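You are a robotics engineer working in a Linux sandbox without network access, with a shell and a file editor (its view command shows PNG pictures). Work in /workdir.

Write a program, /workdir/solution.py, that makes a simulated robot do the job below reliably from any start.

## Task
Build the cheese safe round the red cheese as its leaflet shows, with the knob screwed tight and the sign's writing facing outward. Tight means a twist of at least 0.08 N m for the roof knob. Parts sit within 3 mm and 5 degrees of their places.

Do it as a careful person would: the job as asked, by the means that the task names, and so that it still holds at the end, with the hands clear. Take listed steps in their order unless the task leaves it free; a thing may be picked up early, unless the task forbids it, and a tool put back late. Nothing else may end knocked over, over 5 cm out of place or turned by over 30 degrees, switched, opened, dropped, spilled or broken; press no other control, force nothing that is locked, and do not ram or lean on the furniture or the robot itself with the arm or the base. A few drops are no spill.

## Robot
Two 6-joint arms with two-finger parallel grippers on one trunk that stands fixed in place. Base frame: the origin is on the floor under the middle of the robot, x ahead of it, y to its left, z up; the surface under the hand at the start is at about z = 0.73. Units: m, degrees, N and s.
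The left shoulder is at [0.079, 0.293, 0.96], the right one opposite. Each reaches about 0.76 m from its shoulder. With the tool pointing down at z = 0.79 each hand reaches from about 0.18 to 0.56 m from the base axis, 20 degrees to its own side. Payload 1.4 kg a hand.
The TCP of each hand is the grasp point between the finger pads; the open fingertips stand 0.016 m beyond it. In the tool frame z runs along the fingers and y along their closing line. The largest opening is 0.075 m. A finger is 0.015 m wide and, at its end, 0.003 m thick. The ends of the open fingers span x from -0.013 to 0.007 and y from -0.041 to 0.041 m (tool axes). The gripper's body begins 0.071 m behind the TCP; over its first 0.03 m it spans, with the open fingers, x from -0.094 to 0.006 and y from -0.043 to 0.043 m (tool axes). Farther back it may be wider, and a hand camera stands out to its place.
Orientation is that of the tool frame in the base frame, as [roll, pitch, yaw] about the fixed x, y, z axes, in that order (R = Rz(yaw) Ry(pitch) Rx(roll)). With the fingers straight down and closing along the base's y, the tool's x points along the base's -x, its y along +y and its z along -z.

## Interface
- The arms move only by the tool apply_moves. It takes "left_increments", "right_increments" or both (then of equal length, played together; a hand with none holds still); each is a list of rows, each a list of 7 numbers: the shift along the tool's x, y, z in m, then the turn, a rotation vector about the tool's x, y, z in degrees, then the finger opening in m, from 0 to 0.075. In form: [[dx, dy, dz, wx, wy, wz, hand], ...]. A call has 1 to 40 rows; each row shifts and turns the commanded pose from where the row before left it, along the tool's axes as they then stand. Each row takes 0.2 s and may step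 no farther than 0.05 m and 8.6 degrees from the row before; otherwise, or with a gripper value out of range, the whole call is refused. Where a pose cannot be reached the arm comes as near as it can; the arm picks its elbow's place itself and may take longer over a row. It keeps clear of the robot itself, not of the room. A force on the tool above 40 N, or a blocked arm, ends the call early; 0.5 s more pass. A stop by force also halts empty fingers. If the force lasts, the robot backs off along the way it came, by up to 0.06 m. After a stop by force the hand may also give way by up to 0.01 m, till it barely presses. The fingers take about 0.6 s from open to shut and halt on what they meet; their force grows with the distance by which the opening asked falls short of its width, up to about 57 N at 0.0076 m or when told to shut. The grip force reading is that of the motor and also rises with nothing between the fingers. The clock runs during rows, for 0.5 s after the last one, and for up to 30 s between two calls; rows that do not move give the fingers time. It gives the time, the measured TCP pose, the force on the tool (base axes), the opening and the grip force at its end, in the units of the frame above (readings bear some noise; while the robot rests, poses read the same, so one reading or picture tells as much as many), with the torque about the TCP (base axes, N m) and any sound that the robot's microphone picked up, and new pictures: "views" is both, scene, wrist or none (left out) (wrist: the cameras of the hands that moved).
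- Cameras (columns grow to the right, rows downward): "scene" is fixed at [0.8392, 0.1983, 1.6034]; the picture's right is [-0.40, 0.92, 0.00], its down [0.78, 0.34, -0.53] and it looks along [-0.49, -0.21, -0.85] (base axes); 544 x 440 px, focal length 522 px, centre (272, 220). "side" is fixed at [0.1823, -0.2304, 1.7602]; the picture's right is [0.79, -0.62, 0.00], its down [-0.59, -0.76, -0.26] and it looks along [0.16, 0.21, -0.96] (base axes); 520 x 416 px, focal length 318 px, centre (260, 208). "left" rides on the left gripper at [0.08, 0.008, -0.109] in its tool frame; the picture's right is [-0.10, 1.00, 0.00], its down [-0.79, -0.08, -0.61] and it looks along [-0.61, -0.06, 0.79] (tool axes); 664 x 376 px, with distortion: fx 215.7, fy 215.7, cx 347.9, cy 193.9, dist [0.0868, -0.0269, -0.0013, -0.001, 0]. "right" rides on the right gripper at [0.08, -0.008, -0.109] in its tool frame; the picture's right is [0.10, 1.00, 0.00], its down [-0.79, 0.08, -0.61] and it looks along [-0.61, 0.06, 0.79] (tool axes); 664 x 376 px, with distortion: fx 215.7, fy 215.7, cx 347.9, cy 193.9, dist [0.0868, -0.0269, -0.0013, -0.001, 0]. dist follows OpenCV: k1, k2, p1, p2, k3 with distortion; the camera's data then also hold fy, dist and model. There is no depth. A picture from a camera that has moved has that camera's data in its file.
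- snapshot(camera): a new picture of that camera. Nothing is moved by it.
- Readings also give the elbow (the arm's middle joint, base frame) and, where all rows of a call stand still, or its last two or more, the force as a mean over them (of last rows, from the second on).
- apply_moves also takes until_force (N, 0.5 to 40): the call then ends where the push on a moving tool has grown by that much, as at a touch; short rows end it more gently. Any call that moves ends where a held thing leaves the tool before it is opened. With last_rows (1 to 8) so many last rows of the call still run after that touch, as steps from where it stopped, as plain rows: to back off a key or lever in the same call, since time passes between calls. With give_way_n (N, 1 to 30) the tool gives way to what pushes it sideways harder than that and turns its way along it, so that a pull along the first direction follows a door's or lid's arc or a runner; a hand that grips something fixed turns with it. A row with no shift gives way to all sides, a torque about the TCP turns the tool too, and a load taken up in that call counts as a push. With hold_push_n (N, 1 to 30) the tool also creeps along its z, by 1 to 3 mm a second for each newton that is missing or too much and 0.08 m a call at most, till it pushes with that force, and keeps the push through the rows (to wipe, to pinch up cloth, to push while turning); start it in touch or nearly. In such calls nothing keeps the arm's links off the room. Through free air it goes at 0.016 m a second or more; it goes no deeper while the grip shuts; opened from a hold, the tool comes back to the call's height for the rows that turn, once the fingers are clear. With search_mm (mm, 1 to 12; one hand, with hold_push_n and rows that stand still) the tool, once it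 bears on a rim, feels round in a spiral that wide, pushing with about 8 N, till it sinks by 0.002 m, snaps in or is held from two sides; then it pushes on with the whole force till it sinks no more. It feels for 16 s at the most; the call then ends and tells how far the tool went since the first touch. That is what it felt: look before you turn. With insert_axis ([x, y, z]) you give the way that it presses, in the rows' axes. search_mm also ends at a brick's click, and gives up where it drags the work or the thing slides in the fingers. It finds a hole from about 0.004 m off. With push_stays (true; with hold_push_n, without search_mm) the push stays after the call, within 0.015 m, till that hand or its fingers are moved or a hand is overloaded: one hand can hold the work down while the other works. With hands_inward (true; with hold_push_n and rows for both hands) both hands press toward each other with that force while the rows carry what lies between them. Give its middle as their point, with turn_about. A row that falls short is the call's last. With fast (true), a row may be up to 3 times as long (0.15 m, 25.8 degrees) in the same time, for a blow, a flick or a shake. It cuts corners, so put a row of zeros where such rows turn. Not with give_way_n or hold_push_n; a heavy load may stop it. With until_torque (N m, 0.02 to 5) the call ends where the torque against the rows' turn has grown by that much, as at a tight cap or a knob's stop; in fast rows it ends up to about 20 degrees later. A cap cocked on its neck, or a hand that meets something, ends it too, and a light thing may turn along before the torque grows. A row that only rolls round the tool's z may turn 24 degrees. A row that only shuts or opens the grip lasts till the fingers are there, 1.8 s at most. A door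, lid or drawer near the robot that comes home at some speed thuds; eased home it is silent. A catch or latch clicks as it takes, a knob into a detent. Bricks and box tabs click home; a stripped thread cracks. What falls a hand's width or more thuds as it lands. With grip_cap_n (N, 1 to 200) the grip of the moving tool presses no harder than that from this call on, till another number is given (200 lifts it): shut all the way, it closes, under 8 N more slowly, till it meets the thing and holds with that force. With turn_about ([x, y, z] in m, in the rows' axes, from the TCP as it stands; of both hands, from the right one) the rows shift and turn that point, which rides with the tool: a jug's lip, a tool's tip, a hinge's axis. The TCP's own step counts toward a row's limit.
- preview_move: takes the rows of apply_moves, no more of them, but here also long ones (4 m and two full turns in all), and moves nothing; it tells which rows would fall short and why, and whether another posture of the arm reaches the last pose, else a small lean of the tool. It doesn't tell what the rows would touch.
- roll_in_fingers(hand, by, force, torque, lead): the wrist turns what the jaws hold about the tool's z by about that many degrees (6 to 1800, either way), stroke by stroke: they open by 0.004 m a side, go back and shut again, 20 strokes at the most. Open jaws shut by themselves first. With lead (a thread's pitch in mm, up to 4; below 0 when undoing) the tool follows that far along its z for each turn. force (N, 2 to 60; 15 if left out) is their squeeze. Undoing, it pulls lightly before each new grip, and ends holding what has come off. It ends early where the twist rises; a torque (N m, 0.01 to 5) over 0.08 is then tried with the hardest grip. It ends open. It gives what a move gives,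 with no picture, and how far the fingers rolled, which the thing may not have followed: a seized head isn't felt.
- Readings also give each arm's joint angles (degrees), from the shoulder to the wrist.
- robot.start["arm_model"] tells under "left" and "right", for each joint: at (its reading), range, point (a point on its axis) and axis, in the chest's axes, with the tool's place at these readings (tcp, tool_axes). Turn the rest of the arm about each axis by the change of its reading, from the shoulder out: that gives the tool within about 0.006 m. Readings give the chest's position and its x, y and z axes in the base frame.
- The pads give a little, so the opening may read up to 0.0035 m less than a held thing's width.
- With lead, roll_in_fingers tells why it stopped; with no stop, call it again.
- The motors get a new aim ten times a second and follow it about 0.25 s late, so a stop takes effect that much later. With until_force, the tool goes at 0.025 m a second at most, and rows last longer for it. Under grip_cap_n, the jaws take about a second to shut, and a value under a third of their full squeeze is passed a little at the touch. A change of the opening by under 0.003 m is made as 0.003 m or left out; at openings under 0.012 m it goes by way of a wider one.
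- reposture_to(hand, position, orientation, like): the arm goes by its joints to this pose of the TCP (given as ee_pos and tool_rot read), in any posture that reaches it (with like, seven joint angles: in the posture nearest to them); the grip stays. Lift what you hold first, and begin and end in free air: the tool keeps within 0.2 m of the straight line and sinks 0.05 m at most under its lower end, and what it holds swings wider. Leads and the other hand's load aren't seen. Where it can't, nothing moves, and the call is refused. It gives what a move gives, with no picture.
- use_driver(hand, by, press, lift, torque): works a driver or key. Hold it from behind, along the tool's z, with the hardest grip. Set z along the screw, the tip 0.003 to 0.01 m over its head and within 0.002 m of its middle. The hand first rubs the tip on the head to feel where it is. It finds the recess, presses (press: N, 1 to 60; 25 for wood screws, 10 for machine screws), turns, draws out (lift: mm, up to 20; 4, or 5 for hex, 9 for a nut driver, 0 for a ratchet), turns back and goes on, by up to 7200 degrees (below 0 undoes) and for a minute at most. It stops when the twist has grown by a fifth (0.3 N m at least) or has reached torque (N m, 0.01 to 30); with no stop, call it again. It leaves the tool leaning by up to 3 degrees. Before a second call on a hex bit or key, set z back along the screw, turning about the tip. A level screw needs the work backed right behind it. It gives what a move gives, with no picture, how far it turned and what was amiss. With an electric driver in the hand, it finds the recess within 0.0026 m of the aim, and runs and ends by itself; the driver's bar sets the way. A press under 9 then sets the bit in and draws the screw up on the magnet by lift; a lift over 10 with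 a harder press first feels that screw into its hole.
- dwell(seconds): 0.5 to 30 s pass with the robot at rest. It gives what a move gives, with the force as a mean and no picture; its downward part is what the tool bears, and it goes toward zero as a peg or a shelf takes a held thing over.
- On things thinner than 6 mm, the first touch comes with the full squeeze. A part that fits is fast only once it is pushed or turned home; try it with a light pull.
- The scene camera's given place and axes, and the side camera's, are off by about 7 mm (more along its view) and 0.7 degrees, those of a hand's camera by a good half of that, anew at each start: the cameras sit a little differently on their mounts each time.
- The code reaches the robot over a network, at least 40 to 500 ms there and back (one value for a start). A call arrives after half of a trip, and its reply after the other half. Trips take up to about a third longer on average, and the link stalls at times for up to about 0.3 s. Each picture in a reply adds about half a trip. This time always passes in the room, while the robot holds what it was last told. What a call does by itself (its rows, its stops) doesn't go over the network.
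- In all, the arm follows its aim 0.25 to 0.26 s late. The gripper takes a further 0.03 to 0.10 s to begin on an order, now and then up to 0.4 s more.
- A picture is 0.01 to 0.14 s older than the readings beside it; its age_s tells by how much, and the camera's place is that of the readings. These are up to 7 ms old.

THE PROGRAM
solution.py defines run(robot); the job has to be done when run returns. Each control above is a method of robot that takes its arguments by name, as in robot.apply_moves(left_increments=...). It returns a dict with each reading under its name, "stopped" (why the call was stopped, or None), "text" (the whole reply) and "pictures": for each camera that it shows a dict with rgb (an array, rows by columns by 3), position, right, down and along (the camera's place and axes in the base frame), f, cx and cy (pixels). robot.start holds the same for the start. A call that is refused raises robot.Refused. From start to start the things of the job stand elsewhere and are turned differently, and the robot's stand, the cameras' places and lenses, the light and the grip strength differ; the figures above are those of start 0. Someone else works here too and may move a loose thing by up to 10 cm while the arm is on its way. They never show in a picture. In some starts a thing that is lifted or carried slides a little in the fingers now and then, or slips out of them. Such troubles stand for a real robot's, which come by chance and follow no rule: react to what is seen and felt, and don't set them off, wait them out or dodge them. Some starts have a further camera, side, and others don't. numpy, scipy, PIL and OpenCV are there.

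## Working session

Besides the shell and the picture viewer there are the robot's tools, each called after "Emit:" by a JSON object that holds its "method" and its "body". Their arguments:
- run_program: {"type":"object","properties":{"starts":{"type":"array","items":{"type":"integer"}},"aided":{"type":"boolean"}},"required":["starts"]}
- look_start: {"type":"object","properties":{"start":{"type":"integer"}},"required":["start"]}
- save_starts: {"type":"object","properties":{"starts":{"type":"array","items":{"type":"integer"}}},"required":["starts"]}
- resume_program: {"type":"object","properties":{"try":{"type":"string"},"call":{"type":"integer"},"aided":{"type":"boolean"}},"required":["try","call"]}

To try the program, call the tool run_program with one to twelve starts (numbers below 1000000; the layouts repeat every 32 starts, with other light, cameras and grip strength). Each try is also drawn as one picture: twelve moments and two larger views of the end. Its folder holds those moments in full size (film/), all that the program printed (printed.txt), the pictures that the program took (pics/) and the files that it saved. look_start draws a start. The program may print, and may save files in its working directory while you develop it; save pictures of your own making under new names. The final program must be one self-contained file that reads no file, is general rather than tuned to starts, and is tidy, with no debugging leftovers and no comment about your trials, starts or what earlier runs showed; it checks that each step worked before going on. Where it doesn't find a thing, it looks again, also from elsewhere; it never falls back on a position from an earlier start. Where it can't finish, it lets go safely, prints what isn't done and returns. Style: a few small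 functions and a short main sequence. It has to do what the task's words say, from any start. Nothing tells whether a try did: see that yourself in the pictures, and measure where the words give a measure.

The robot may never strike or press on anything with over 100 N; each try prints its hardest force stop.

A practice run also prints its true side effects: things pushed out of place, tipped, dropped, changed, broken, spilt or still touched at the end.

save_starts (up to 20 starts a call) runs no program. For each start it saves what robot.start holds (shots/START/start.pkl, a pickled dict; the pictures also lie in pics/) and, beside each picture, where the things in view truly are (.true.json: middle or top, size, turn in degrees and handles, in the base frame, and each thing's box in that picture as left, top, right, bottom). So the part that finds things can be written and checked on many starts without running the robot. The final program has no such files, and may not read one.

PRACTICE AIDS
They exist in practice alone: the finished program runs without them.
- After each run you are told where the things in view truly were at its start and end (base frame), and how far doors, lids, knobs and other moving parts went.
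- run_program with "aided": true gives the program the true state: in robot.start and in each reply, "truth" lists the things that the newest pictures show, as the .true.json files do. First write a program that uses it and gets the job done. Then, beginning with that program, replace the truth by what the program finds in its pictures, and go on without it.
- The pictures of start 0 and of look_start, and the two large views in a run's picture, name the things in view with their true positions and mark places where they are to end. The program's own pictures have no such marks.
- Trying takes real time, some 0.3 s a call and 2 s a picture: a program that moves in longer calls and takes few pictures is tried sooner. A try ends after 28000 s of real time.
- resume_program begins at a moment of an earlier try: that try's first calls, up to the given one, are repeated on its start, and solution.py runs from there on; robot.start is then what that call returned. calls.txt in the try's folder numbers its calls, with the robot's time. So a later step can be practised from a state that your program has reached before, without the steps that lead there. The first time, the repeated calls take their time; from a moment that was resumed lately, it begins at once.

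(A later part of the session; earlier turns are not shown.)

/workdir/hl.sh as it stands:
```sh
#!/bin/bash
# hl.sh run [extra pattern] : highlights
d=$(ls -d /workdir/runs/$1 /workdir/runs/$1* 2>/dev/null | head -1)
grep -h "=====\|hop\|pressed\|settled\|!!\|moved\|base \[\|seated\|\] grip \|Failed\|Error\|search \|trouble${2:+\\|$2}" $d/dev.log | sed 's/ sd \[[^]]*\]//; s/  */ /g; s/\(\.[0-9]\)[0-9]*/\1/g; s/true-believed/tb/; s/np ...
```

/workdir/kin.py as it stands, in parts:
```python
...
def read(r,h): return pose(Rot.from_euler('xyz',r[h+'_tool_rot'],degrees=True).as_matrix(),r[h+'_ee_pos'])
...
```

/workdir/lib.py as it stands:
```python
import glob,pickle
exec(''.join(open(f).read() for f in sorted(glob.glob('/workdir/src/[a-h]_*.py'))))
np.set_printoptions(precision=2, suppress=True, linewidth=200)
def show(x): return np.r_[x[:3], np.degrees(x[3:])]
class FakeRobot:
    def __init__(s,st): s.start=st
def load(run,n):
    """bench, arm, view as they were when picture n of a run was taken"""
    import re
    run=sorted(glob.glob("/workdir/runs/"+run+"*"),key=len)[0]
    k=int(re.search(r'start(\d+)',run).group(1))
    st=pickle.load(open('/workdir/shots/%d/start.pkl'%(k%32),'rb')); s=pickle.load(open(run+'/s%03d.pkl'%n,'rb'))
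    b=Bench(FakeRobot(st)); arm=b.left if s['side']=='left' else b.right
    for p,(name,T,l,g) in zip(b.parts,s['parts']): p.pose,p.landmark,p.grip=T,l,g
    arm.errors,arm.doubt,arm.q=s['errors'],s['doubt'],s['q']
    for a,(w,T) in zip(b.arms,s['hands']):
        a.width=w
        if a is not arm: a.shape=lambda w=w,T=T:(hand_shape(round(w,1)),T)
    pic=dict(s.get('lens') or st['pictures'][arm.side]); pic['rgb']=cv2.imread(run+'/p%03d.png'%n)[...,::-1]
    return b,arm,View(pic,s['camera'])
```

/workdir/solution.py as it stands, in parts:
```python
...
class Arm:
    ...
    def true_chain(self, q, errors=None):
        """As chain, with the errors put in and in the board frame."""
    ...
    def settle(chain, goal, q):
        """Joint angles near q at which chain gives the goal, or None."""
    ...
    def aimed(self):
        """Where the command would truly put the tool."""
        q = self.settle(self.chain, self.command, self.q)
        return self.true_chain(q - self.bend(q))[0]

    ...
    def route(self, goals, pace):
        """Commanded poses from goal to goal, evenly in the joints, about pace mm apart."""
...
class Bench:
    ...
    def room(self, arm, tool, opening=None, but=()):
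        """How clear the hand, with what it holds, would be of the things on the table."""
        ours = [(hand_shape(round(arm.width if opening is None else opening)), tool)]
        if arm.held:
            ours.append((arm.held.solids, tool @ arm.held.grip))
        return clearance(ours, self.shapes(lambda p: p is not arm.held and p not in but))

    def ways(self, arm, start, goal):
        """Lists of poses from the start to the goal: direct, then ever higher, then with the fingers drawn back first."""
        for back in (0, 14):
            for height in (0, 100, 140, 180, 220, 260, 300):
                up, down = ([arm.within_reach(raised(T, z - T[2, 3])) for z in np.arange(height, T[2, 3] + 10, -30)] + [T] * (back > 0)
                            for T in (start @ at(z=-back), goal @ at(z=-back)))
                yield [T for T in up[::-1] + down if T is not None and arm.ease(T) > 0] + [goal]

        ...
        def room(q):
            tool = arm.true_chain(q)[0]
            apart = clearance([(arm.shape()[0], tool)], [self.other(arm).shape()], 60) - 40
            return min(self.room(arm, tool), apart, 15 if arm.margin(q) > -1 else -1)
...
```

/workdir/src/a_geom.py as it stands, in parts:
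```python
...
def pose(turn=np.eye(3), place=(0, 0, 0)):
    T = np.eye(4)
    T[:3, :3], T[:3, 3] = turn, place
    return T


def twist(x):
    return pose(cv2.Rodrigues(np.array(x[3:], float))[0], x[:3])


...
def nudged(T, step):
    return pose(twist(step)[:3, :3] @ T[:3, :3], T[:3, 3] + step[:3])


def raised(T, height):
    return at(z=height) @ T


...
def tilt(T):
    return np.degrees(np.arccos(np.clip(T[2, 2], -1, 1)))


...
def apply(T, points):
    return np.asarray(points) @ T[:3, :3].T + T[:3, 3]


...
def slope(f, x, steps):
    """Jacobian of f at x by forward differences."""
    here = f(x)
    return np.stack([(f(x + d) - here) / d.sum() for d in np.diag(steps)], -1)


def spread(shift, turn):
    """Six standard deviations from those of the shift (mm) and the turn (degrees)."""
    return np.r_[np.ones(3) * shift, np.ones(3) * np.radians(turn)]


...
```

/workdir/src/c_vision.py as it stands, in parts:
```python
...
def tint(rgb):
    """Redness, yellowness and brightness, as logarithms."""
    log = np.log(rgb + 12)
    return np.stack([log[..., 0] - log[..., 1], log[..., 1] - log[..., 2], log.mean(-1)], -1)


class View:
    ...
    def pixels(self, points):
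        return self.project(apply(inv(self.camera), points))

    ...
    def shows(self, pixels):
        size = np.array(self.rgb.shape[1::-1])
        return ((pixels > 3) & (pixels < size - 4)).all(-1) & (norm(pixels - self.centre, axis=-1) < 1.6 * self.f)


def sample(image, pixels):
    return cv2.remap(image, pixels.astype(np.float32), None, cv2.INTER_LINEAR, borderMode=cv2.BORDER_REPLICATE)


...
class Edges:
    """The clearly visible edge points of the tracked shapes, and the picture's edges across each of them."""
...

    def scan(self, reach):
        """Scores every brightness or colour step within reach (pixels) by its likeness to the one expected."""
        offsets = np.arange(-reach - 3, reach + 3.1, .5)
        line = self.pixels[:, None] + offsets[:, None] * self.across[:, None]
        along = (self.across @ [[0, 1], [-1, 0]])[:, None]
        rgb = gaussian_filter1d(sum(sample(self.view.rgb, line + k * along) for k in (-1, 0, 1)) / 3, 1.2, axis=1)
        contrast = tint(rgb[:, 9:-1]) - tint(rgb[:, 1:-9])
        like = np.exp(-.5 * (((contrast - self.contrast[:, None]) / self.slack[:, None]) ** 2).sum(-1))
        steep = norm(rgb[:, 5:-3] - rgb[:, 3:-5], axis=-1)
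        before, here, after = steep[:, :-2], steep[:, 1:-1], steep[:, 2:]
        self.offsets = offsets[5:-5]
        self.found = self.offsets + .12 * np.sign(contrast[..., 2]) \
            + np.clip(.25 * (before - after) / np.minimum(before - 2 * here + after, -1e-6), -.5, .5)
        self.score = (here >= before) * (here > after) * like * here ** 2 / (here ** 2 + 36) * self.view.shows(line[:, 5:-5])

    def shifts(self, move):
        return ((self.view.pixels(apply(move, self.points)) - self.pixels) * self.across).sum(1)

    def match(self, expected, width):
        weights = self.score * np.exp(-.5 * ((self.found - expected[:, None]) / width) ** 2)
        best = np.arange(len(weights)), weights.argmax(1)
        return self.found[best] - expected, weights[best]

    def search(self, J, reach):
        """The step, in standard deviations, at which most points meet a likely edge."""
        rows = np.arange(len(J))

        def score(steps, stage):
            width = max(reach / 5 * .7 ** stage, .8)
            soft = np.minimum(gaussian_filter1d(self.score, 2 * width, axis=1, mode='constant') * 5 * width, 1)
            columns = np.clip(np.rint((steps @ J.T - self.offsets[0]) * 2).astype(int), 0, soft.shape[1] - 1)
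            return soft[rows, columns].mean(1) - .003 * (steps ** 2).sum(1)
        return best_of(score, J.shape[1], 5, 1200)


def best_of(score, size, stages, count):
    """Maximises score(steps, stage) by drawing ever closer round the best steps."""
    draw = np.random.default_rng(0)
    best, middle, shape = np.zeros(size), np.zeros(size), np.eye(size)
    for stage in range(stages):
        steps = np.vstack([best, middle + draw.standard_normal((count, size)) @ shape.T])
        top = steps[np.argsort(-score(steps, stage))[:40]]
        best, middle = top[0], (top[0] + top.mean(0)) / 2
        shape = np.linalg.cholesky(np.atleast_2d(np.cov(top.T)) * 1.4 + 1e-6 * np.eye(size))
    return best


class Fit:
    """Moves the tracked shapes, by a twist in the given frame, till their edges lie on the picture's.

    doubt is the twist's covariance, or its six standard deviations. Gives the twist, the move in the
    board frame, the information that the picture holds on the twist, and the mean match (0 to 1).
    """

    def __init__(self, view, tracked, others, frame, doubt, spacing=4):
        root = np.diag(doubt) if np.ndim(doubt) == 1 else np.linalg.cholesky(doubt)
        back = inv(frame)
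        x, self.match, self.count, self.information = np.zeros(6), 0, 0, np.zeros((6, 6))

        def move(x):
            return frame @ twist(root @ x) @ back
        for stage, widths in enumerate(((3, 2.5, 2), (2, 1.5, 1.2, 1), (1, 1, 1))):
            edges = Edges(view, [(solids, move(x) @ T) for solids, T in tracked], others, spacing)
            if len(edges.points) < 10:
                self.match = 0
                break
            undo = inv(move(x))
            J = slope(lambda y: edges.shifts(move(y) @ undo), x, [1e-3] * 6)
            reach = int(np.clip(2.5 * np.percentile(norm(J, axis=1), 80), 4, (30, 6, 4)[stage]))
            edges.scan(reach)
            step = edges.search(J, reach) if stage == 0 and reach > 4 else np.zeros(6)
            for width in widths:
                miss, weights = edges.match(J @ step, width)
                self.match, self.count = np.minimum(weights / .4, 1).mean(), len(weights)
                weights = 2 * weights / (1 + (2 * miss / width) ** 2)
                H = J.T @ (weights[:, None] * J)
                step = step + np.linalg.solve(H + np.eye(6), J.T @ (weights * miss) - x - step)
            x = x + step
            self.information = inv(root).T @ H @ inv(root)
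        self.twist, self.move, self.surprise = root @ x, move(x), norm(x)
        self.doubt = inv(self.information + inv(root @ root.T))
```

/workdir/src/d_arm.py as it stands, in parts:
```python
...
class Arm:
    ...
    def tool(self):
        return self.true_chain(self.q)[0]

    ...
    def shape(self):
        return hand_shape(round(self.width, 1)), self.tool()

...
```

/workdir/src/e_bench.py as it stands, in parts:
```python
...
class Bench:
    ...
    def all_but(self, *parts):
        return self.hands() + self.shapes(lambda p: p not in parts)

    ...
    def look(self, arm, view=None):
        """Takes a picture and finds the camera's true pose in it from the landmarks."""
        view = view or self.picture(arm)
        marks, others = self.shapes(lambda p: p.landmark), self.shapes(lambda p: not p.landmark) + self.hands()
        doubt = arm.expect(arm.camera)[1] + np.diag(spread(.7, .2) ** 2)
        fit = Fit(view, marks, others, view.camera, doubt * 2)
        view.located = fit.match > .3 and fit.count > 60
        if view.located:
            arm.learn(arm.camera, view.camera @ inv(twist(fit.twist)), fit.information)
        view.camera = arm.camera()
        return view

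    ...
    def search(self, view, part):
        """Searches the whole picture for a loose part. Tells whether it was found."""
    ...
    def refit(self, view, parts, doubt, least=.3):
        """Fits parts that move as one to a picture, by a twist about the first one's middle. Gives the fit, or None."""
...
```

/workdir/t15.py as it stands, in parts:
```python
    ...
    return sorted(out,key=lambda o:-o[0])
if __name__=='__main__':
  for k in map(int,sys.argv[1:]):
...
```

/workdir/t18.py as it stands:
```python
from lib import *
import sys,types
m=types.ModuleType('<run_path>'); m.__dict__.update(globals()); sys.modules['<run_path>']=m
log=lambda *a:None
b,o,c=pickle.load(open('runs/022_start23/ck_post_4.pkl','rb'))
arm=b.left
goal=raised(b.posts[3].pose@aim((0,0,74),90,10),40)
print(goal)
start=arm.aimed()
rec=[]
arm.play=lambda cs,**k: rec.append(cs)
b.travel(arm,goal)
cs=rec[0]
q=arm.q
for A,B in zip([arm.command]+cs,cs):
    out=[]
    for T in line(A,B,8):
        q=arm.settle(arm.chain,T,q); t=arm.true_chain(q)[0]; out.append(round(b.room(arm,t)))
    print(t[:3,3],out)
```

```bash
cd /workdir && W=190 ./hl.sh 022_start2 | sed -n '/===== screwing/,$p' | sed 's/"the held thing left.*/HELD/' | head -50; awk '/===== sign/{f=1} f' runs/022_start2/dev.log | grep -i "follow\|rows" | sed 's/ sd \[[^]]*\]//; s/  */ /g; s/\(\.[0-9]\)[0-9]*/\1/g; s/true-believed/tb/' | cut -c1-150 | tail -22
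```

```text
[325] ===== screwing call 325 real 1144
[325] grip sweep left 15 65 -120
[337] hop stroke 0 False [-0.2 0.9 -2.3 0.3 0.3 0.4] [-1.5 0.3 -4.5 0.2 0.5 -0.5] [-0.0, -0.1, 0.0] 31.2
[342] hop knob [ 0.1 0.1 17.4 ] tb [0.2 1.4 0.4] yaw -165.0 tilt 0 [-64.8 72.6 0.5 0.1 -0.0 -1.3]
[349] hop stroke 1 False [-0.6 0.2 0.0 -0.0 -0.2 0.4] [-1.1 0.8 -7.1 0.6 1.0 -0.6] [0.0, 0.0, 0.0] 31.2
[354] hop knob [ 0.0 0.1 16.7] tb [0.5 1.9 0.1] yaw 10.0 tilt 0 [-65.1 72.0 0.4 0.1 -0.0 -1.4]
[361] hop stroke 2 False [ 0.4 1.0 -4.7 0.2 0.0 0.3] [-2.2 0.1 -2.2 0.3 0.8 -0.4] [0.0, -0.0, 0.0] 31.0
[366] hop knob [ 0.0 0.1 16.0] tb [0.6 2.2 0.9] yaw -175.0 tilt 0 [-65.3 71.7 0.3 0.1 0.0 -1.5]
[373] hop stroke 3 False [ 0.3 0.1 1.8 -0.0 -0.2 0.2] [-2.2 1.0 -8.8 0.6 1.0 -0.3] [-0.0, -0.0, 0.1] 31.0
[378] hop knob [ 0.0 0.1 15.3] tb [1.7 2.6 0.6] yaw 4.0 tilt 0 [-65.5 71.4 0.4 0.1 0.0 -1.5]
[385] hop stroke 4 False [-0.7 -1.4 0.0 -0.1 -0.2 -0.0] [-1.2 2.4 -7.0 0.6 1.1 -0.0] [-0.0, -0.0, 0.1] 31.0
[390] hop knob [ 0.0 0.1 14.8 ] tb [1.8 2.9 1.1] yaw -177.0 tilt 0 [-65.6 71.2 0.4 0.2 0.0 -1.5]
[397] hop stroke 5 False [ 0.1 0.5 -4.1 0.1 -0.0 0.2] [-1.9 0.4 -2.8 0.2 0.9 -0.4 ] [0.0, 0.0, 0.0] 31.2
[402] hop knob [ 0. 0.1 14.2] tb [1.9 3. 0.7] yaw 0.0 tilt 0 [-65.7 71.1 0.3 0.2 0.0 -1.5]
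[409] hop stroke 6 False [-0.3 -0.8 1.1 -0.2 -0.3 0.4] [-1.6 2.0 -8.1 0.7 1.2 -0.5] [0.0, 0.1, 0.0] 31.2
[414] hop knob [-0.0 0.1 13.6] tb [2. 3.3 1.3] yaw 176.0 tilt 0 [-65.8 71.0 0.4 0.2 0.0 -1.6]
[421] hop stroke 7 False [-0.0 0.0 0.1 -0.0 -0.1 0.5] [-1.9 1.2 -7.2 0.5 1.1 -0.5] [0.0, -0.0, 0.0] 31.5
[426] hop knob [-0.1 0.2 13.1] tb [1.9 3.5 0.8] yaw -8.0 tilt 0 [-65.7 70.9 0.4 0.3 0.0 -1.7]
[433] hop stroke 8 False [-0.8 0.7 -0.4 0.1 0.1 0.3] [-1.1 0.4 -6.5 0.3 0.8 -0.3] [-0.0, -0.0, 0.0] 31.2
[438] hop knob [-0.1 0.2 12.5] tb [2. 3.6 0.3] yaw 166.0 tilt 0 [-65.6 70.8 0.4 0.3 0.0 -1.7]
[445] hop stroke 9 False [-1.9 0.4 -5.5 0.6 0.5 0.0] [ 0.0 0.7 -1.2 -0.1 0.3 -0.1] [-0.0, -0.0, 0.0] 30.8
[450] hop knob [-0.1 0.2 12.2] tb [2.1 3.8 0.7] yaw -18.0 tilt 0 [-65.7 70.6 0.4 0.3 0.0 -1.8 ]
[457] hop stroke 10 False [-0.2 2.1 -4.8 0.5 0.2 0.2] [-1.7 -0.9 -2.0 -0.0 0.6 -0.4] [0.0, -0.1, 0.1] 31.0
[462] hop knob [-0.1 0.2 11.6] tb [2.3 4.1 0.3] yaw 160.0 tilt 0 [-65.7 70.3 0.4 0.3 0. -1.8]
[469] hop stroke 11 False [-0.0 1.0 -1.5 0.0 -0.1 0.7] [-1.9 0.2 -5.4 0.5 1.0 -0.9] [0.0, 0.0, 0.1] 31.2
[474] hop knob [-0.1 0.2 11.2] tb [2.2 3.3 0.8] yaw 18.0 tilt 0 [-65.5 70.3 0.3 0.3 -0.0 -2.0]
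[481] !! apply_moves stopped in row 38 (left hand): the held thing left the tool; the commanded pose is now the measured one ['stopped in row 38 (left hand): the held thing left the tool; th
[481] !! stopped at [-76.2 52.4 160.5] F [ 0.2 -0.8 0.6]
[481] hop stroke 12 True [-10.3 -17.1 -2.6 -3.1 1.9 -1.1] [0. 0. 0. 0. 0. 0.] [-0.0, -0.0, 0.0] 0.0
[485] hop knob [-0.3 0.2 10.8] tb [2.9 3.5 1.1] yaw 20.0 tilt 0 [-64.9 71.0 0.3 0.3 -0.0 -1.7]
[486] ===== sign call 486 real 1839
[486] grip sign left [-6. 0. 42.] lean 50 head -0 -2 merit 24
[502] hop 0 [-2.1 3.1 -7.4 0.4 0.7 -0.1] tb [ 1.9 1. 18.3] yaw -91.0 tilt 0
[503] pressed [-6.4 3.9 -7.1 0.7 1.5 -0.2] tb [ 2.8 1.3 19. ] yaw -91.0 tilt 1
[507] settled sign 0.5 [ 0.7 2.5 -1.2 -1.4 0.2 0.6] tb [10.3 -0.2 9. ] yaw -91.0 tilt 31
[507] the sign is not seated
[507] ===== clear call 507 real 1901
[487] left 29 rows tool [-178.6 120. 94.1] lag [2.1 0.5 1.4] F [ 0.6 -2.3 0. ] w 71.3 t 1218.6
[489] left 6 rows tool [-179.1 115.4 56.3] lag [ 3.0 -1.1 2.4] F [-0.2 1.6 3. ] w 71.3 t 1221.5
[490] left 9 rows tool [-180.2 116. 54.1] lag [ 1.7 -0.7 0.3 ] F [-0.2 -0.4 -0.2] w 71.3 t 1224.2
[492] left 9 rows tool [-181.9 116.9 53.2 ] lag [ 1.6 -0.0 -0.8] F [-1.4 0.3 1.5] w 71.3 t 1227.5
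[493] left 3 rows {'grip_cap_n': 200} tool [-181.9 116.9 53.0] lag [ 1.6 -0.1 -0.8] F [-0.4 0.7 0.6] w 51.0 t 1229.1
[495] left 6 rows tool [-184.4 118.3 84.4] lag [-0.3 1.1 -4.2] F [ 0.8 0.5 -2.3] w 51.0 t 1232.0
[496] follow 148 sign m 0.8 [-0.7 0.3 0.0 0.1 0.1 0.0] tb [ 1.4 1.5 -0.7] yaw -90.0 tilt 1
[497] left 2 rows tool [-160.2 74.7 86.8] lag [-0.6 1.8 -3.3] F [-1.2 3.8 0.6] w 51.0 t 1234.9
[498] left 1 rows tool [-160.3 75.2 83.2] lag [-0.9 2.2 -4.2] F [-1. 2.2 0. ] w 51.0 t 1235.9
[499] left 9 rows tool [-158.3 74.2 84.4] lag [ 1.1 1.2 -3.0] F [-1.9 1.1 0.5] w 51.0 t 1238.5
[500] follow 149 sign m 0.5 [ -0.1 0.2 -18.3 0.2 0.0 -0.0] tb [ 1. 1. 17.3] yaw -92.0 tilt 0
[501] follow 150 sign m 0.4 [0. 0. 0. 0. 0. 0.] tb [ 1. 1. 17.3] yaw -92.0 tilt 0
[502] left 20 rows tool [-161.1 75.8 85.9] lag [ 2.4 -0.3 1.0] F [-0.1 -0.1 2.7] w 51.0 t 1246.3
[503] left 7 rows tool [-164.6 76.4 74.4 ] lag [10.4 -8.7 13.0] F [-1. 0.7 4.5] w 51.0 t 1248.5
[504] left 3 rows tool [-162.9 77.0 75.6 ] lag [-0.9 1.9 -2.8] F [-0.8 2.1 -0.8] w 51.0 t 1249.9
[505] left 3 rows tool [-160.3 74.7 78.3] lag [ 1.5 -0.3 0.0] F [ 0.7 -1.1 -0.7] w 71.9 t 1251.5
[506] left 6 rows tool [-160.5 74.7 115.2 ] lag [-0.1 -0.2 -2.8] F [ 1.4 -0.5 -1.3] w 71.9 t 1253.4
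[508] left 16 rows tool [-103.6 295.1 164.7] lag [ 2.0 -2.3 5.4] F [ 0.2 -0.6 2.5] w 0.0 t 1259.1
```

```bash
cd /workdir && diff runs/022_start23/solution.py solution.py | head; grep -n "^22[4-7]\b" runs/022_start23/calls.txt | cut -c1-300; head -c 600 runs/022_start23/calls.txt; cat >> t18.py <<'E'
print('----')
for way in list(b.ways(arm,arm.aimed(),goal))[:4]:
    cs=arm.route(way,32); q=arm.q; out=[]; zs=[]
    for T in cs:
        q=arm.settle(arm.chain,T,q); t=arm.true_chain(q)[0]; out.append(round(b.room(arm,t),1)); zs.append(t[:3,3].round())
    print(len(cs),out)
    if len(cs)==16: print(np.array(zs))
E
OMP_NUM_THREADS=1 python3 t18.py | sed -n '/----/,$p'
```

```text
224:224 494.7 s snapshot
225:225 498.2 s apply_moves
226:226 502.2 s apply_moves
227:227 502.4 s snapshot
1 3.2 s apply_moves
2 3.5 s snapshot
3 6.7 s apply_moves
4 6.9 s snapshot
5 8.8 s snapshot
6 9.4 s snapshot
7 11.8 s apply_moves
8 12.0 s snapshot
9 12.7 s snapshot
10 13.3 s snapshot
11 14.1 s snapshot
12 19.1 s apply_moves
13 22.9 s apply_moves
14 23.1 s snapshot
15 25.4 s apply_moves
16 27.9 s apply_moves
17 28.1 s snapshot
18 30.9 s apply_moves
19 32.4 s apply_moves
20 32.6 s snapshot
21 34.8 s apply_moves
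22 35.0 s snapshot
23 38.4 s apply_moves
24 39.4 s apply_moves
25 41.9 s apply_moves
26 42.0 s snapshot
27 42.7 s snapshot
28 47.3 s apply_moves
29 48.8 s apply_moves
30 49.9 s apply_mov----
16 [np.float64(-0.6), np.float64(5.5), np.float64(19.1), np.float64(25.0), np.float64(13.7), np.float64(-0.7), np.float64(-2.6), np.float64(2.4), np.float64(2.0), np.float64(16.0), np.float64(25.0), np.float64(25.0), np.float64(25.0), np.float64(8.7), np.float64(-2.0), np.float64(9.7)]
[[-92.   6. 145.]
 [-74.  21. 145.]
 [-57.  38. 145.]
 [-41.  55. 145.]
 [-26.  73. 145.]
 [-12.  92. 145.]
 [  1. 111. 145.]
 [ 13. 131. 144.]
 [ 24. 152. 144.]
 [ 34. 173. 144.]
 [ 43. 194. 144.]
 [ 50. 216. 144.]
 [ 57. 239. 143.]
 [ 62. 261. 143.]
 [ 67. 284. 142.]
 [ 70. 307. 142.]]
16 [np.float64(-0.6), np.float64(5.5), np.float64(19.1), np.float64(25.0), np.float64(13.7), np.float64(-0.7), np.float64(-2.6), np.float64(2.4), np.float64(2.0), np.float64(16.0), np.float64(25.0), np.float64(25.0), np.float64(25.0), np.float64(8.7), np.float64(-2.0), np.float64(9.7)]
[[-92.   6. 145.]
 [-74.  21. 145.]
 [-57.  38. 145.]
 [-41.  55. 145.]
 [-26.  73. 145.]
 [-12.  92. 145.]
 [  1. 111. 145.]
 [ 13. 131. 144.]
 [ 24. 152. 144.]
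 [ 34. 173. 144.]
 [ 43. 194. 144.]
 [ 50. 216. 144.]
 [ 57. 239. 143.]
 [ 62. 261. 143.]
 [ 67. 284. 142.]
 [ 70. 307. 142.]]
16 [np.float64(-0.6), np.float64(5.5), np.float64(19.1), np.float64(25.0), np.float64(13.7), np.float64(-0.7), np.float64(-2.6), np.float64(2.4), np.float64(2.0), np.float64(16.0), np.float64(25.0), np.float64(25.0), np.float64(25.0), np.float64(8.7), np.float64(-2.0), np.float64(9.7)]
[[-92.   6. 145.]
 [-74.  21. 145.]
 [-57.  38. 145.]
 [-41.  55. 145.]
 [-26.  73. 145.]
 [-12.  92. 145.]
 [  1. 111. 145.]
 [ 13. 131. 144.]
 [ 24. 152. 144.]
 [ 34. 173. 144.]
 [ 43. 194. 144.]
 [ 50. 216. 144.]
 [ 57. 239. 143.]
 [ 62. 261. 143.]
 [ 67. 284. 142.]
 [ 70. 307. 142.]]
22 [np.float64(13.6), np.float64(25.0), np.float64(25.0), np.float64(25.0), np.float64(25.0), np.float64(25.0), np.float64(25.0), np.float64(25.0), np.float64(25.0), np.float64(25.0), np.float64(25.0), np.float64(25.0), np.float64(25.0), np.float64(25.0), np.float64(25.0), np.float64(25.0), np.float64(25.0), np.float64(25.0), np.float64(24.1), np.float64(16.7), np.float64(10.7), np.float64(9.7)]
```

```bash
cd /workdir && sed -n '/===== post 2/,/===== post 3/p' runs/022_start23/dev.log | grep "follow\|gripped\|settled\|pressed\|hop 1[6-9]\|hop 2[0-9]" | sed 's/  */ /g; s/\(\.[0-9]\)[0-9]*/\1/g; s/true-believed/tb/' | cut -c1-170 | head -24; python3 pv.py runs/022_start23 48 49 -c 2 -s 2 -r 150,0,550,300
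```

```text
[124] gripped post 23.2
[127] follow 48 post m 0.7 [-0.3 0.1 0.3 -0.0 0.2 -0.1] sd [0.5 0.2 0.5 0.3 0.5 0.5] tb [-0.1 0.2 0.6] yaw -90.0 tilt 1
[131] follow 49 post m 0.6 [ 0.2 1.2 0.6 1.4 -0.2 -0.0] sd [0.7 0.2 0.9 0.5 0.6 0.7 ] tb [ 0.3 1.2 -2.4] yaw -180.0 tilt 1
[132] follow 50 post m 0.6 [ 0.2 -0.1 0.0 -0.3 -0.1 0.1] sd [0.6 0.3 0.7 0.4 0.5 0.6] tb [ 0.1 1.2 -2.4] yaw -180.0 tilt 1
[141] follow 51 post m 0.6 [-0.1 0.2 -0.0 0.2 0.0 0.1] sd [0.5 0.2 0.6 0.4 0.4 0.6] tb [ 0. 0.5 -2.5] yaw -180.0 tilt 2
[142] follow 52 post m 0.7 [ 0.2 -0.1 0.0 -0.2 -0.1 0.1] sd [0.5 0.2 0.6 0.4 0.4 0.6] tb [-0.1 0.5 -2.6] yaw -180.0 tilt 2
[151] follow 53 post m 0.6 [-0.2 0.0 0.0 0.1 0.2 0.1 ] sd [0.5 0.2 0.6 0.4 0.4 0.5] tb [-0.4 0.2 -3. ] yaw 180.0 tilt 2
[152] follow 54 post m 0.7 [ 0.1 0.0 0.0 -0.2 -0.0 0.0] sd [0.5 0.2 0.6 0.4 0.4 0.6] tb [-0.4 0.1 -3. ] yaw 180.0 tilt 2
[161] follow 55 post m 0.6 [-0.0 0.1 -0.0 0.2 0.0 -0.0] sd [0.5 0.2 0.5 0.4 0.4 0.5] tb [-0.3 0.1 -2.4] yaw 179.0 tilt 2
[162] follow 56 post m 0.7 [ 0.1 -0.0 0.0 -0.2 -0.1 0.0] sd [0.5 0.2 0.6 0.4 0.4 0.5] tb [-0.4 -0. -2.4] yaw 179.0 tilt 2
[171] follow 57 post m 0.7 [-0.1 0.1 -0.0 0.1 0.1 0. ] sd [0.4 0.2 0.5 0.3 0.3 0.5] tb [-0.6 0.4 -2.4] yaw 180.0 tilt 2
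[172] follow 58 post m 0.7 [ 0.1 -0. 0.0 -0.1 -0.1 0.0] sd [0.5 0.2 0.6 0.3 0.4 0.5] tb [-0.7 0.3 -2.4] yaw 180.0 tilt 2
[181] follow 59 post m 0.6 [-0.1 0.1 -0.7 0.1 0.1 0.0] sd [0.4 0.2 0.5 0.3 0.3 0.5] tb [-0.8 0.3 -3.6] yaw 180.0 tilt 2
[182] follow 60 post m 0.7 [ 0.1 -0.0 0.0 -0.2 -0.1 0.0] sd [0.5 0.2 0.6 0.3 0.4 0.5] tb [-0.8 0.2 -3.6] yaw 180.0 tilt 2
[185] hop 16 [ 1.4 0.5 4.0 -0.1 -0.4 0.1] tb [-1.1 -1.9 -3.2] yaw 180.0 tilt 3
[187] hop 17 [ 0.6 -1.2 3.4 -0.1 -0.1 0.0] tb [-0.5 0.1 -2.6] yaw 180.0 tilt 3
[191] follow 61 post m 0.6 [-0.1 -0.0 -0.3 0.0 0.1 -0. ] sd [0.4 0.2 0.5 0.3 0.3 0.5] tb [-0.2 -0.3 -2.8] yaw 180.0 tilt 2
[192] follow 62 post m 0.7 [ 0.1 0.0 0.0 -0.2 -0.1 0. ] sd [0.5 0.2 0.6 0.3 0.4 0.5] tb [-0.3 -0.5 -2.8] yaw 180.0 tilt 2
[193] hop 18 [-0.6 -0.3 3.2 -0.1 -0.1 0.0] tb [-0.2 0. -2.3] yaw 180.0 tilt 2
[195] hop 19 [-0.3 0.1 -2.5 0.1 -0.2 -0.1] tb [ 0.3 -0.3 -2.5] yaw 180.0 tilt 2
[197] pressed [-0.1 2.5 2.5 0.2 -0.0 0.1] tb [-0.1 -0.2 -1.7] yaw 180.0 tilt 2
[201] settled post 0.6 [-0.1 0.6 -0.2 -0.0 -0.0 0.0] tb [-0.1 0.8 1.2] yaw 180.0 tilt 0
```

View /workdir/v/a.png

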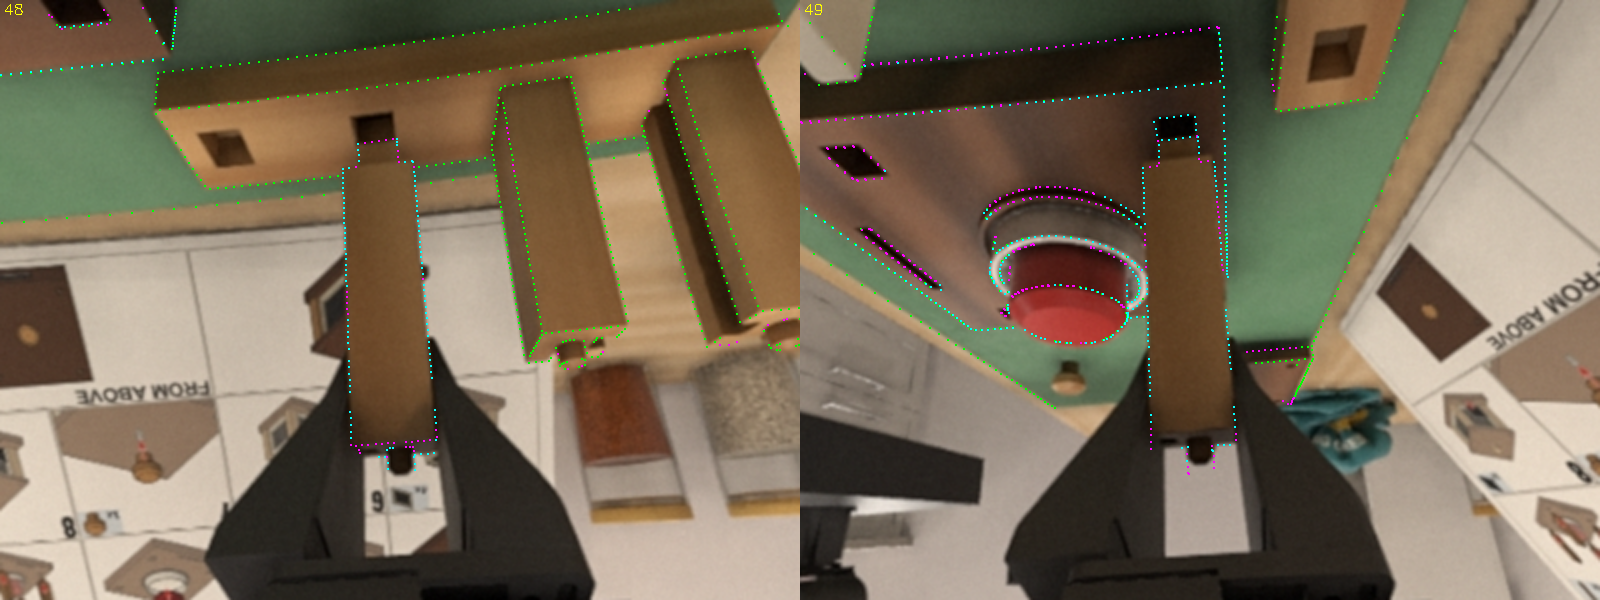

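```bash
cd /workdir && cp -r src src_v4 && python3 - <<'E'
import re
p='src/c_vision.py'; s=open(p).read()
a=s.index("    def scan(self, reach):"); b=s.index("def best_of")
s=s[:a]+'''    def shifts(self, move):
        return ((self.view.pixels(apply(move, self.points)) - self.pixels) * self.across).sum(1)

    def scan(self, reach):
        """Where brightness or colour steps lie within reach (pixels), and how like the expected step each one is."""
        offsets = np.arange(-reach - 3, reach + 3.1, .5)
        line = self.pixels[:, None] + offsets[:, None] * self.across[:, None]
        along = (self.across @ [[0, 1], [-1, 0]])[:, None]
        rgb = gaussian_filter1d(sum(sample(self.view.rgb, line + k * along) for k in (-1, 0, 1)) / 3, 1.2, axis=1)
        contrast = tint(rgb[:, 9:-1]) - tint(rgb[:, 1:-9])
        like = np.exp(-.5 * (((contrast - self.contrast[:, None]) / self.slack[:, None]) ** 2).sum(-1))
        steep = norm(rgb[:, 5:-3] - rgb[:, 3:-5], axis=-1)
        before, here, after = steep[:, :-2], steep[:, 1:-1], steep[:, 2:]
        peak = np.clip(.25 * (before - after) / np.minimum(before - 2 * here + after, -1e-6), -.5, .5)
        score = (here >= before) * (here > after) * like * here ** 2 / (here ** 2 + 36) * self.view.shows(line[:, 5:-5])
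        return offsets[5:-5] + .12 * np.sign(contrast[..., 2]) + peak, score


def nearest_edges(found, score, expected, width):
    """For each point, how far the likeliest edge lies from where it is expected, and its weight."""
    weights = score * np.exp(-.5 * ((found - expected[:, None]) / width) ** 2)
    best = np.arange(len(weights)), weights.argmax(1)
    return found[best] - expected, weights[best]


def likeliest_step(J, score, reach):
    """The step, in standard deviations, at which most points meet a likely edge."""
    def merit(steps, stage):
        width = max(reach / 5 * .7 ** stage, .8)
        soft = np.minimum(gaussian_filter1d(score, 2 * width, axis=1, mode='constant') * 5 * width, 1)
        columns = np.clip(np.rint((steps @ J.T + reach + .5) * 2).astype(int), 0, soft.shape[1] - 1)
        return soft[np.arange(len(J)), columns].mean(1) - .003 * (steps ** 2).sum(1)
    return best_of(merit, J.shape[1], 5, 1200)


'''+s[b:]
a=s.index("class Fit:")
s=s[:a]+'''class Fit:
    """Moves the tracked shapes, by a twist in the given frame, till their edges lie on those in the pictures.

    doubt is the twist's covariance, or its six standard deviations. Gives the twist, the move in the
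    board frame, the information that the pictures hold on the twist, and the mean match (0 to 1).
    """

    def __init__(self, views, tracked, others, frame, doubt, spacing=4):
        root = np.diag(doubt) if np.ndim(doubt) == 1 else np.linalg.cholesky(doubt)
        back = inv(frame)
        x, self.match, self.count, self.information = np.zeros(6), 0, 0, np.zeros((6, 6))

        def move(x):
            return frame @ twist(root @ x) @ back
        for stage, widths in enumerate(((3, 2.5, 2), (2, 1.5, 1.2, 1), (1, 1, 1))):
            shapes, undo = [(solids, move(x) @ T) for solids, T in tracked], inv(move(x))
            edges = [e for e in (Edges(view, shapes, others, spacing) for view in views) if len(e.points) >= 10]
            if not edges:
                self.match = 0
                break
            J = slope(lambda y: np.concatenate([e.shifts(move(y) @ undo) for e in edges]), x, [1e-3] * 6)
            reach = int(np.clip(2.5 * np.percentile(norm(J, axis=1), 80), 4, (30, 6, 4)[stage]))
            found, score = map(np.vstack, zip(*[e.scan(reach) for e in edges]))
            step = likeliest_step(J, score, reach) if stage == 0 and reach > 4 else np.zeros(6)
            for width in widths:
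                miss, weights = nearest_edges(found, score, J @ step, width)
                self.match, self.count = np.minimum(weights / .4, 1).mean(), len(weights)
                weights = 2 * weights / (1 + (2 * miss / width) ** 2)
                H = J.T @ (weights[:, None] * J)
                step = step + np.linalg.solve(H + np.eye(6), J.T @ (weights * miss) - x - step)
            x = x + step
            self.information = inv(root).T @ H @ inv(root)
        self.twist, self.move, self.surprise = root @ x, move(x), norm(x)
'''
open(p,'w').write(s)
p='src/e_bench.py'; s=open(p).read()
s=s.replace('Fit(view,','Fit([view],')
open(p,'w').write(s)
E
cat > t19.py <<'E'
from lib import *
import re,sys
log=lambda *a:None
def cases(run):
    L=open('runs/'+run+'/dev.log').read().split('\n'); out=[]; prev=None
    for l in L:
        m=re.search(r'follow (\d+) (\w+) m ([\d.]+) \[([^\]]*)\].*true-believed \[([^\]]*)\] yaw (\S+) tilt (\S+)',l)
        if m:
            n=int(m[1]); rec=(n,m[2],float(m[3]),np.array(m[4].split(),float),np.array(m[5].split(),float),float(m[7]))
            if prev and prev[0]==n-1 and prev[1]==rec[1] and pickle.load(open(f'runs/{run}/s{n:03d}.pkl','rb'))['side']!=pickle.load(open(f'runs/{run}/s{n-1:03d}.pkl','rb'))['side']: out.append((prev,rec)); prev=None
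            else: prev=rec
    return out
def setup(run,a,c):
    b,arm,v1=load(run,a[0]); b2,arm2,v2=load(run,c[0])
    part=[p for p in b.parts if p.name==a[1] and not p.landmark and p.grip is not None][-1]; i=b.parts.index(part)
    rel=inv(arm.tool())@part.pose
    v1=b.look(arm,v1); b.refit(v1,[p for p in b.parts[1:] if p.landmark and norm(p.pose[:2,3]-b.base.pose[:2,3])<100],spread([.7,.7,.1],[.05,.05,.3]))
    part.pose=arm.tool()@rel
    v2=b2.look(arm2,v2)
    safe=[p for p in b.parts[1:] if p.landmark and norm(p.pose[:2,3]-b.base.pose[:2,3])<100]
    f=Fit([v2],b.shapes(lambda p:p in safe),b.all_but(*safe),b.base.pose,spread(1,.3),2.5)
    if f.match>.3: v2.camera=inv(f.move)@v2.camera
    g=np.r_[c[3][:3],np.radians(c[3][3:])]
    true=apply(nudged(b2.parts[i].pose,g),part.middle)+c[4]
    return b,arm,part,[v1,v2],true
if __name__=='__main__':
  data=[]
  for run in sys.argv[1:]:
    last=None;k=0
    for a,c in cases(run):
        k=k+1 if last==(a[1],a[0]-2) else 0; last=(a[1],a[0])
        if k>0: continue
        b,arm,part,vs,true=setup(run,a,c)
        print(run[-2:],a[0],a[1],'tilt',c[5],'old',c[4],end='\n')
        for name,d,drop in (('tight',spread([1,.5,1],[.5,.7,.7]),0),('broad',spread([3,.7,3],[.7,3,1]),0),('b7',spread([3,.7,3],[.7,3,1]),7),('b14',spread([3,.7,3],[.7,3,1]),14),('b21',spread([3,.7,3],[.7,3,1]),21)):
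            T=raised(part.pose,-drop); f=Fit(vs,[(part.solids,T)],b.all_but(part),arm.tool(),d,2.5); T=f.move@T
            print('   %s m %.2f n %d'%(name,f.match,f.count),(true-apply(T,part.middle)).round(1),'%.1f'%tilt(T),end=' |' if drop!=21 and name!='broad' else '\n')
E
OMP_NUM_THREADS=1 python3 t19.py 022_start2 022_start23 | sed 's/  */ /g'
```

```text
t2 11 dish tilt 1.0 old [-2.5 0.8 4.2]
 tight m 0.68 n 266 [-0. 0. 1.8] 0.3 | broad m 0.69 n 269 [ 0.3 -0.1 1.5] 0.1
 b7 m 0.72 n 271 [ 0. -0. 1.8] 0.1 | b14 m 0.52 n 262 [-3.5 2.6 12.1] 4.3 | b21 m 0.42 n 216 [-1.2 -0. 19.8] 3.4
t2 21 cheese tilt 0.0 old [-0.7 0.1 1.1]
 tight m 0.43 n 260 [-0.3 0.2 0.8] 0.5 | broad m 0.43 n 264 [-0.2 0.2 0.8] 0.5
 b7 m 0.42 n 249 [-0.5 0.1 0.9] 0.4 | b14 m 0.17 n 207 [ 0.1 0.3 11.5] 0.4 | b21 m 0.16 n 196 [-2.1 0.7 20.6] 0.6
t2 30 post tilt 0.0 old [-0.2 0.6 0.1]
 tight m 0.83 n 366 [-0.3 0.5 0.1] 0.5 | broad m 0.85 n 361 [-0.3 0.5 0. ] 0.9
 b7 m 0.82 n 353 [-0.3 0.4 3.6] 0.5 | b14 m 0.72 n 375 [-0.2 0.4 12.5] 0.6 | b21 m 0.68 n 380 [-0.2 0.3 18.3] 0.5
t2 45 post tilt 0.0 old [-0.3 3. 1.3]
 tight m 0.73 n 251 [-0. 3.4 2.1] 0.5 | broad m 0.73 n 236 [0.1 4.5 2.7] 1.3
 b7 m 0.59 n 254 [ 0.2 4.8 10.2] 0.2 | b14 m 0.58 n 255 [ 0.3 4.9 15.9] 0.3 | b21 m 0.52 n 269 [ 0.4 5. 20.6] 0.5
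t2 52 post tilt 0.0 old [1.2 2.2 0.4]
 tight m 0.72 n 226 [ 1.2 2.2 -0.2] 0.2 | broad m 0.73 n 226 [ 1.3 2.2 -1.9] 0.2
 b7 m 0.73 n 232 [ 1.2 2.2 -0.1] 0.1 | b14 m 0.58 n 242 [ 1.3 2.1 13.1] 0.4 | b21 m 0.52 n 284 [ 1.4 2.1 21.6] 0.4
t2 59 post tilt 0.0 old [0.4 1.3 0.5]
 tight m 0.65 n 277 [0.4 1.3 0.4] 0.1 | broad m 0.66 n 269 [0.4 1.3 0.4] 0.0
 b7 m 0.63 n 268 [0.4 1.4 4.2] 0.1 | b14 m 0.56 n 264 [ 0.4 1.3 13.1] 0.1 | b21 m 0.52 n 249 [ 0.4 1.3 20.5] 0.1
t2 66 screen tilt 0.0 old [0.6 1.4 0.5]
 tight m 0.92 n 200 [0.5 1.2 0.8] 0.6 | broad m 0.92 n 201 [0.5 1.1 0.7] 0.6
 b7 m 0.83 n 204 [0.4 0.9 4.4] 0.3 | b14 m 0.78 n 202 [ 0.8 1.6 10.4] 0.6 | b21 m 0.66 n 233 [ 0.9 1.5 20.4] 0.8
t2 73 screen tilt 0.0 old [-0.2 -0.7 -0. ]
 tight m 0.84 n 285 [-0.2 -0.6 -0.3] 0.4 | broad m 0.84 n 285 [-0.2 -0.6 -0.3] 0.4
 b7 m 0.82 n 284 [-0.2 -0.6 0.7] 0.3 | b14 m 0.66 n 281 [-0.1 -0.8 12.2] 0.5 | b21 m 0.63 n 281 [-0.1 -0.8 21. ] 0.4
t2 80 screen tilt 0.0 old [-0.8 -0.4 1.3]
 tight m 0.78 n 247 [-0.8 -0.4 1.4] 0.3 | broad m 0.78 n 247 [-0.8 -0.4 1.4] 0.3
 b7 m 0.78 n 246 [-0.8 -0.4 1.4] 0.3 | b14 m 0.66 n 241 [-0.9 -0.8 15.1] 0.3 | b21 m 0.65 n 243 [-0.9 -0.8 15.2] 0.4
t2 87 screen tilt 0.0 old [-0.4 0.8 0.6]
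 tight m 0.84 n 285 [-0.4 0.8 0.6] 0.4 | broad m 0.84 n 285 [-0.4 0.8 0.6] 0.4
 b7 m 0.77 n 297 [-0.2 1.7 2.8] 0.8 | b14 m 0.67 n 282 [ 0.2 2.7 18. ] 0.5 | b21 m 0.65 n 291 [ 0.2 2.7 20.3] 1.4
t2 94 roof tilt 0.0 old [-0.7 0. -0.1]
 tight m 0.83 n 518 [-0.4 0.2 -0.3] 0.4 | broad m 0.83 n 518 [-0.4 0.2 -0.3] 0.4
 b7 m 0.83 n 517 [-0.4 0.2 -0.3] 0.4 | b14 m 0.83 n 516 [-0.4 0.2 -0.3] 0.4 | b21 m 0.23 n 521 [ 0.4 0.1 20.3] 0.9
t2 102 knob tilt 3.0 old [ 0.4 -0.1 0.5]
 tight m 0.84 n 159 [ 0.4 -0.2 0.5] 1.0 | broad m 0.81 n 144 [0.4 0. 0.4] 2.4
 b7 m 0.82 n 145 [0.5 0.1 0.5] 2.5 | b14 m 0.65 n 118 [ 0.4 -4.3 8. ] 4.8 | b21 m 0.46 n 123 [-0.2 -6.1 18.6] 0.2
t2 149 sign tilt 0.0 old [ 1. 1. 17.3]
 tight m 0.50 n 132 [ 0.3 1.2 -1.2] 0.6 | broad m 0.48 n 132 [ 0.2 1.2 -3.6] 0.5
 b7 m 0.49 n 141 [0.2 1.1 7.3] 0.9 | b14 m 0.50 n 68 [ 0.1 1.1 12.7] 0.4 | b21 m 0.50 n 63 [ 0.1 1.1 19.1] 0.3
23 13 dish tilt 1.0 old [ 0.8 -0.4 0.9]
 tight m 0.71 n 257 [ 0.9 -0.5 1.1] 0.2 | broad m 0.71 n 257 [ 0.8 -0.5 1.2] 0.2
 b7 m 0.72 n 256 [ 0.5 -0.4 1.4] 0.2 | b14 m 0.50 n 258 [-2.2 1.2 10.6] 4.8 | b21 m 0.37 n 212 [ 0.6 -0.3 18.7] 0.4
23 23 cheese tilt 1.0 old [-1. 0.4 0.8]
 tight m 0.49 n 319 [-0.8 0.1 0.8] 0.4 | broad m 0.50 n 328 [-0.8 0.1 0.7] 0.7
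 b7 m 0.50 n 324 [-0.8 0.1 0.9] 0.7 | b14 m 0.47 n 321 [-1. 0.2 1.2] 0.5 | b21 m 0.20 n 187 [-0.7 0.3 20.3] 0.3
23 33 knob tilt 0.0 old [ 0.1 -0.1 -0.1]
 tight m 0.86 n 136 [-0.2 -0.2 0.4] 0.2 | broad m 0.86 n 136 [-0.2 -0.2 0.4] 0.2
 b7 m 0.86 n 135 [-0.3 -0.2 0.5] 0.2 | b14 m 0.57 n 127 [-5.9 -0.5 7.6] 6.0 | b21 m 0.16 n 150 [ 1.1 0.3 21.9] 0.3
23 42 post tilt 1.0 old [0.5 0.4 0.1]
 tight m 0.83 n 363 [ 0.4 0.5 -0.2] 0.8 | broad m 0.83 n 364 [ 0.4 0.4 -0.1] 0.9
 b7 m 0.72 n 372 [0.5 0.4 9. ] 0.9 | b14 m 0.70 n 368 [ 0.6 0.4 12.2] 0.8 | b21 m 0.64 n 376 [ 0.7 0.3 19.8] 1.0
23 49 post tilt 1.0 old [ 0.1 1.2 -2.4]
 tight m 0.66 n 247 [ 0.1 0.9 -2.4] 1.2 | broad m 0.66 n 270 [0.4 1.7 1.2] 1.2
 b7 m 0.59 n 276 [0.3 1.4 4.6] 0.4 | b14 m 0.53 n 267 [0.3 1.6 9.5] 0.5 | b21 m 0.51 n 267 [ 0.3 1.7 17.8] 0.6
23 68 post tilt 0.0 old [0.7 2.1 1. ]
 tight m 0.80 n 405 [0.8 2.3 1.1] 0.4 | broad m 0.80 n 409 [0.7 2.1 1. ] 0.5
 b7 m 0.70 n 392 [0.9 2.5 8. ] 0.9 | b14 m 0.67 n 388 [ 0.9 2.6 13.9] 0.8 | b21 m 0.62 n 391 [ 0.9 2.4 20.3] 0.5
```

```bash
cd /workdir && python3 pv.py runs/022_start23 52 -c 1 -s 1 -o v/b.png; python3 - <<'E'
import pickle
m=pickle.load(open('/workdir/runs/022_start23/m052.pkl','rb'))
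for who,px,w in m: print(who,px.min(0),px.max(0))
E
```

```text
look [139.74983     3.8443913] [659.41034 234.81737]
watch [386.78305   53.749775] [584.657  213.0729]
post [440.80103 176.98235] [464.77777 241.07317]
```

```bash
cd /workdir && python3 pv.py runs/022_start23 52 -c 1 -s 5 -r 400,130,520,270 -o v/b.png;  python3 pv.py runs/022_start23 52 -c 1 -s 5 -r 400,130,520,270 -x -o v/c.png; python3 pv.py runs/022_start23 51 -c 1 -s 2.5 -r 280,20,440,300 -o v/d.png; python3 -c "
import cv2,numpy as np
cv2.imwrite('v/a.png',np.hstack([cv2.imread('v/%s.png'%k) for k in 'bcd']))"
```

```text
(no output)
```

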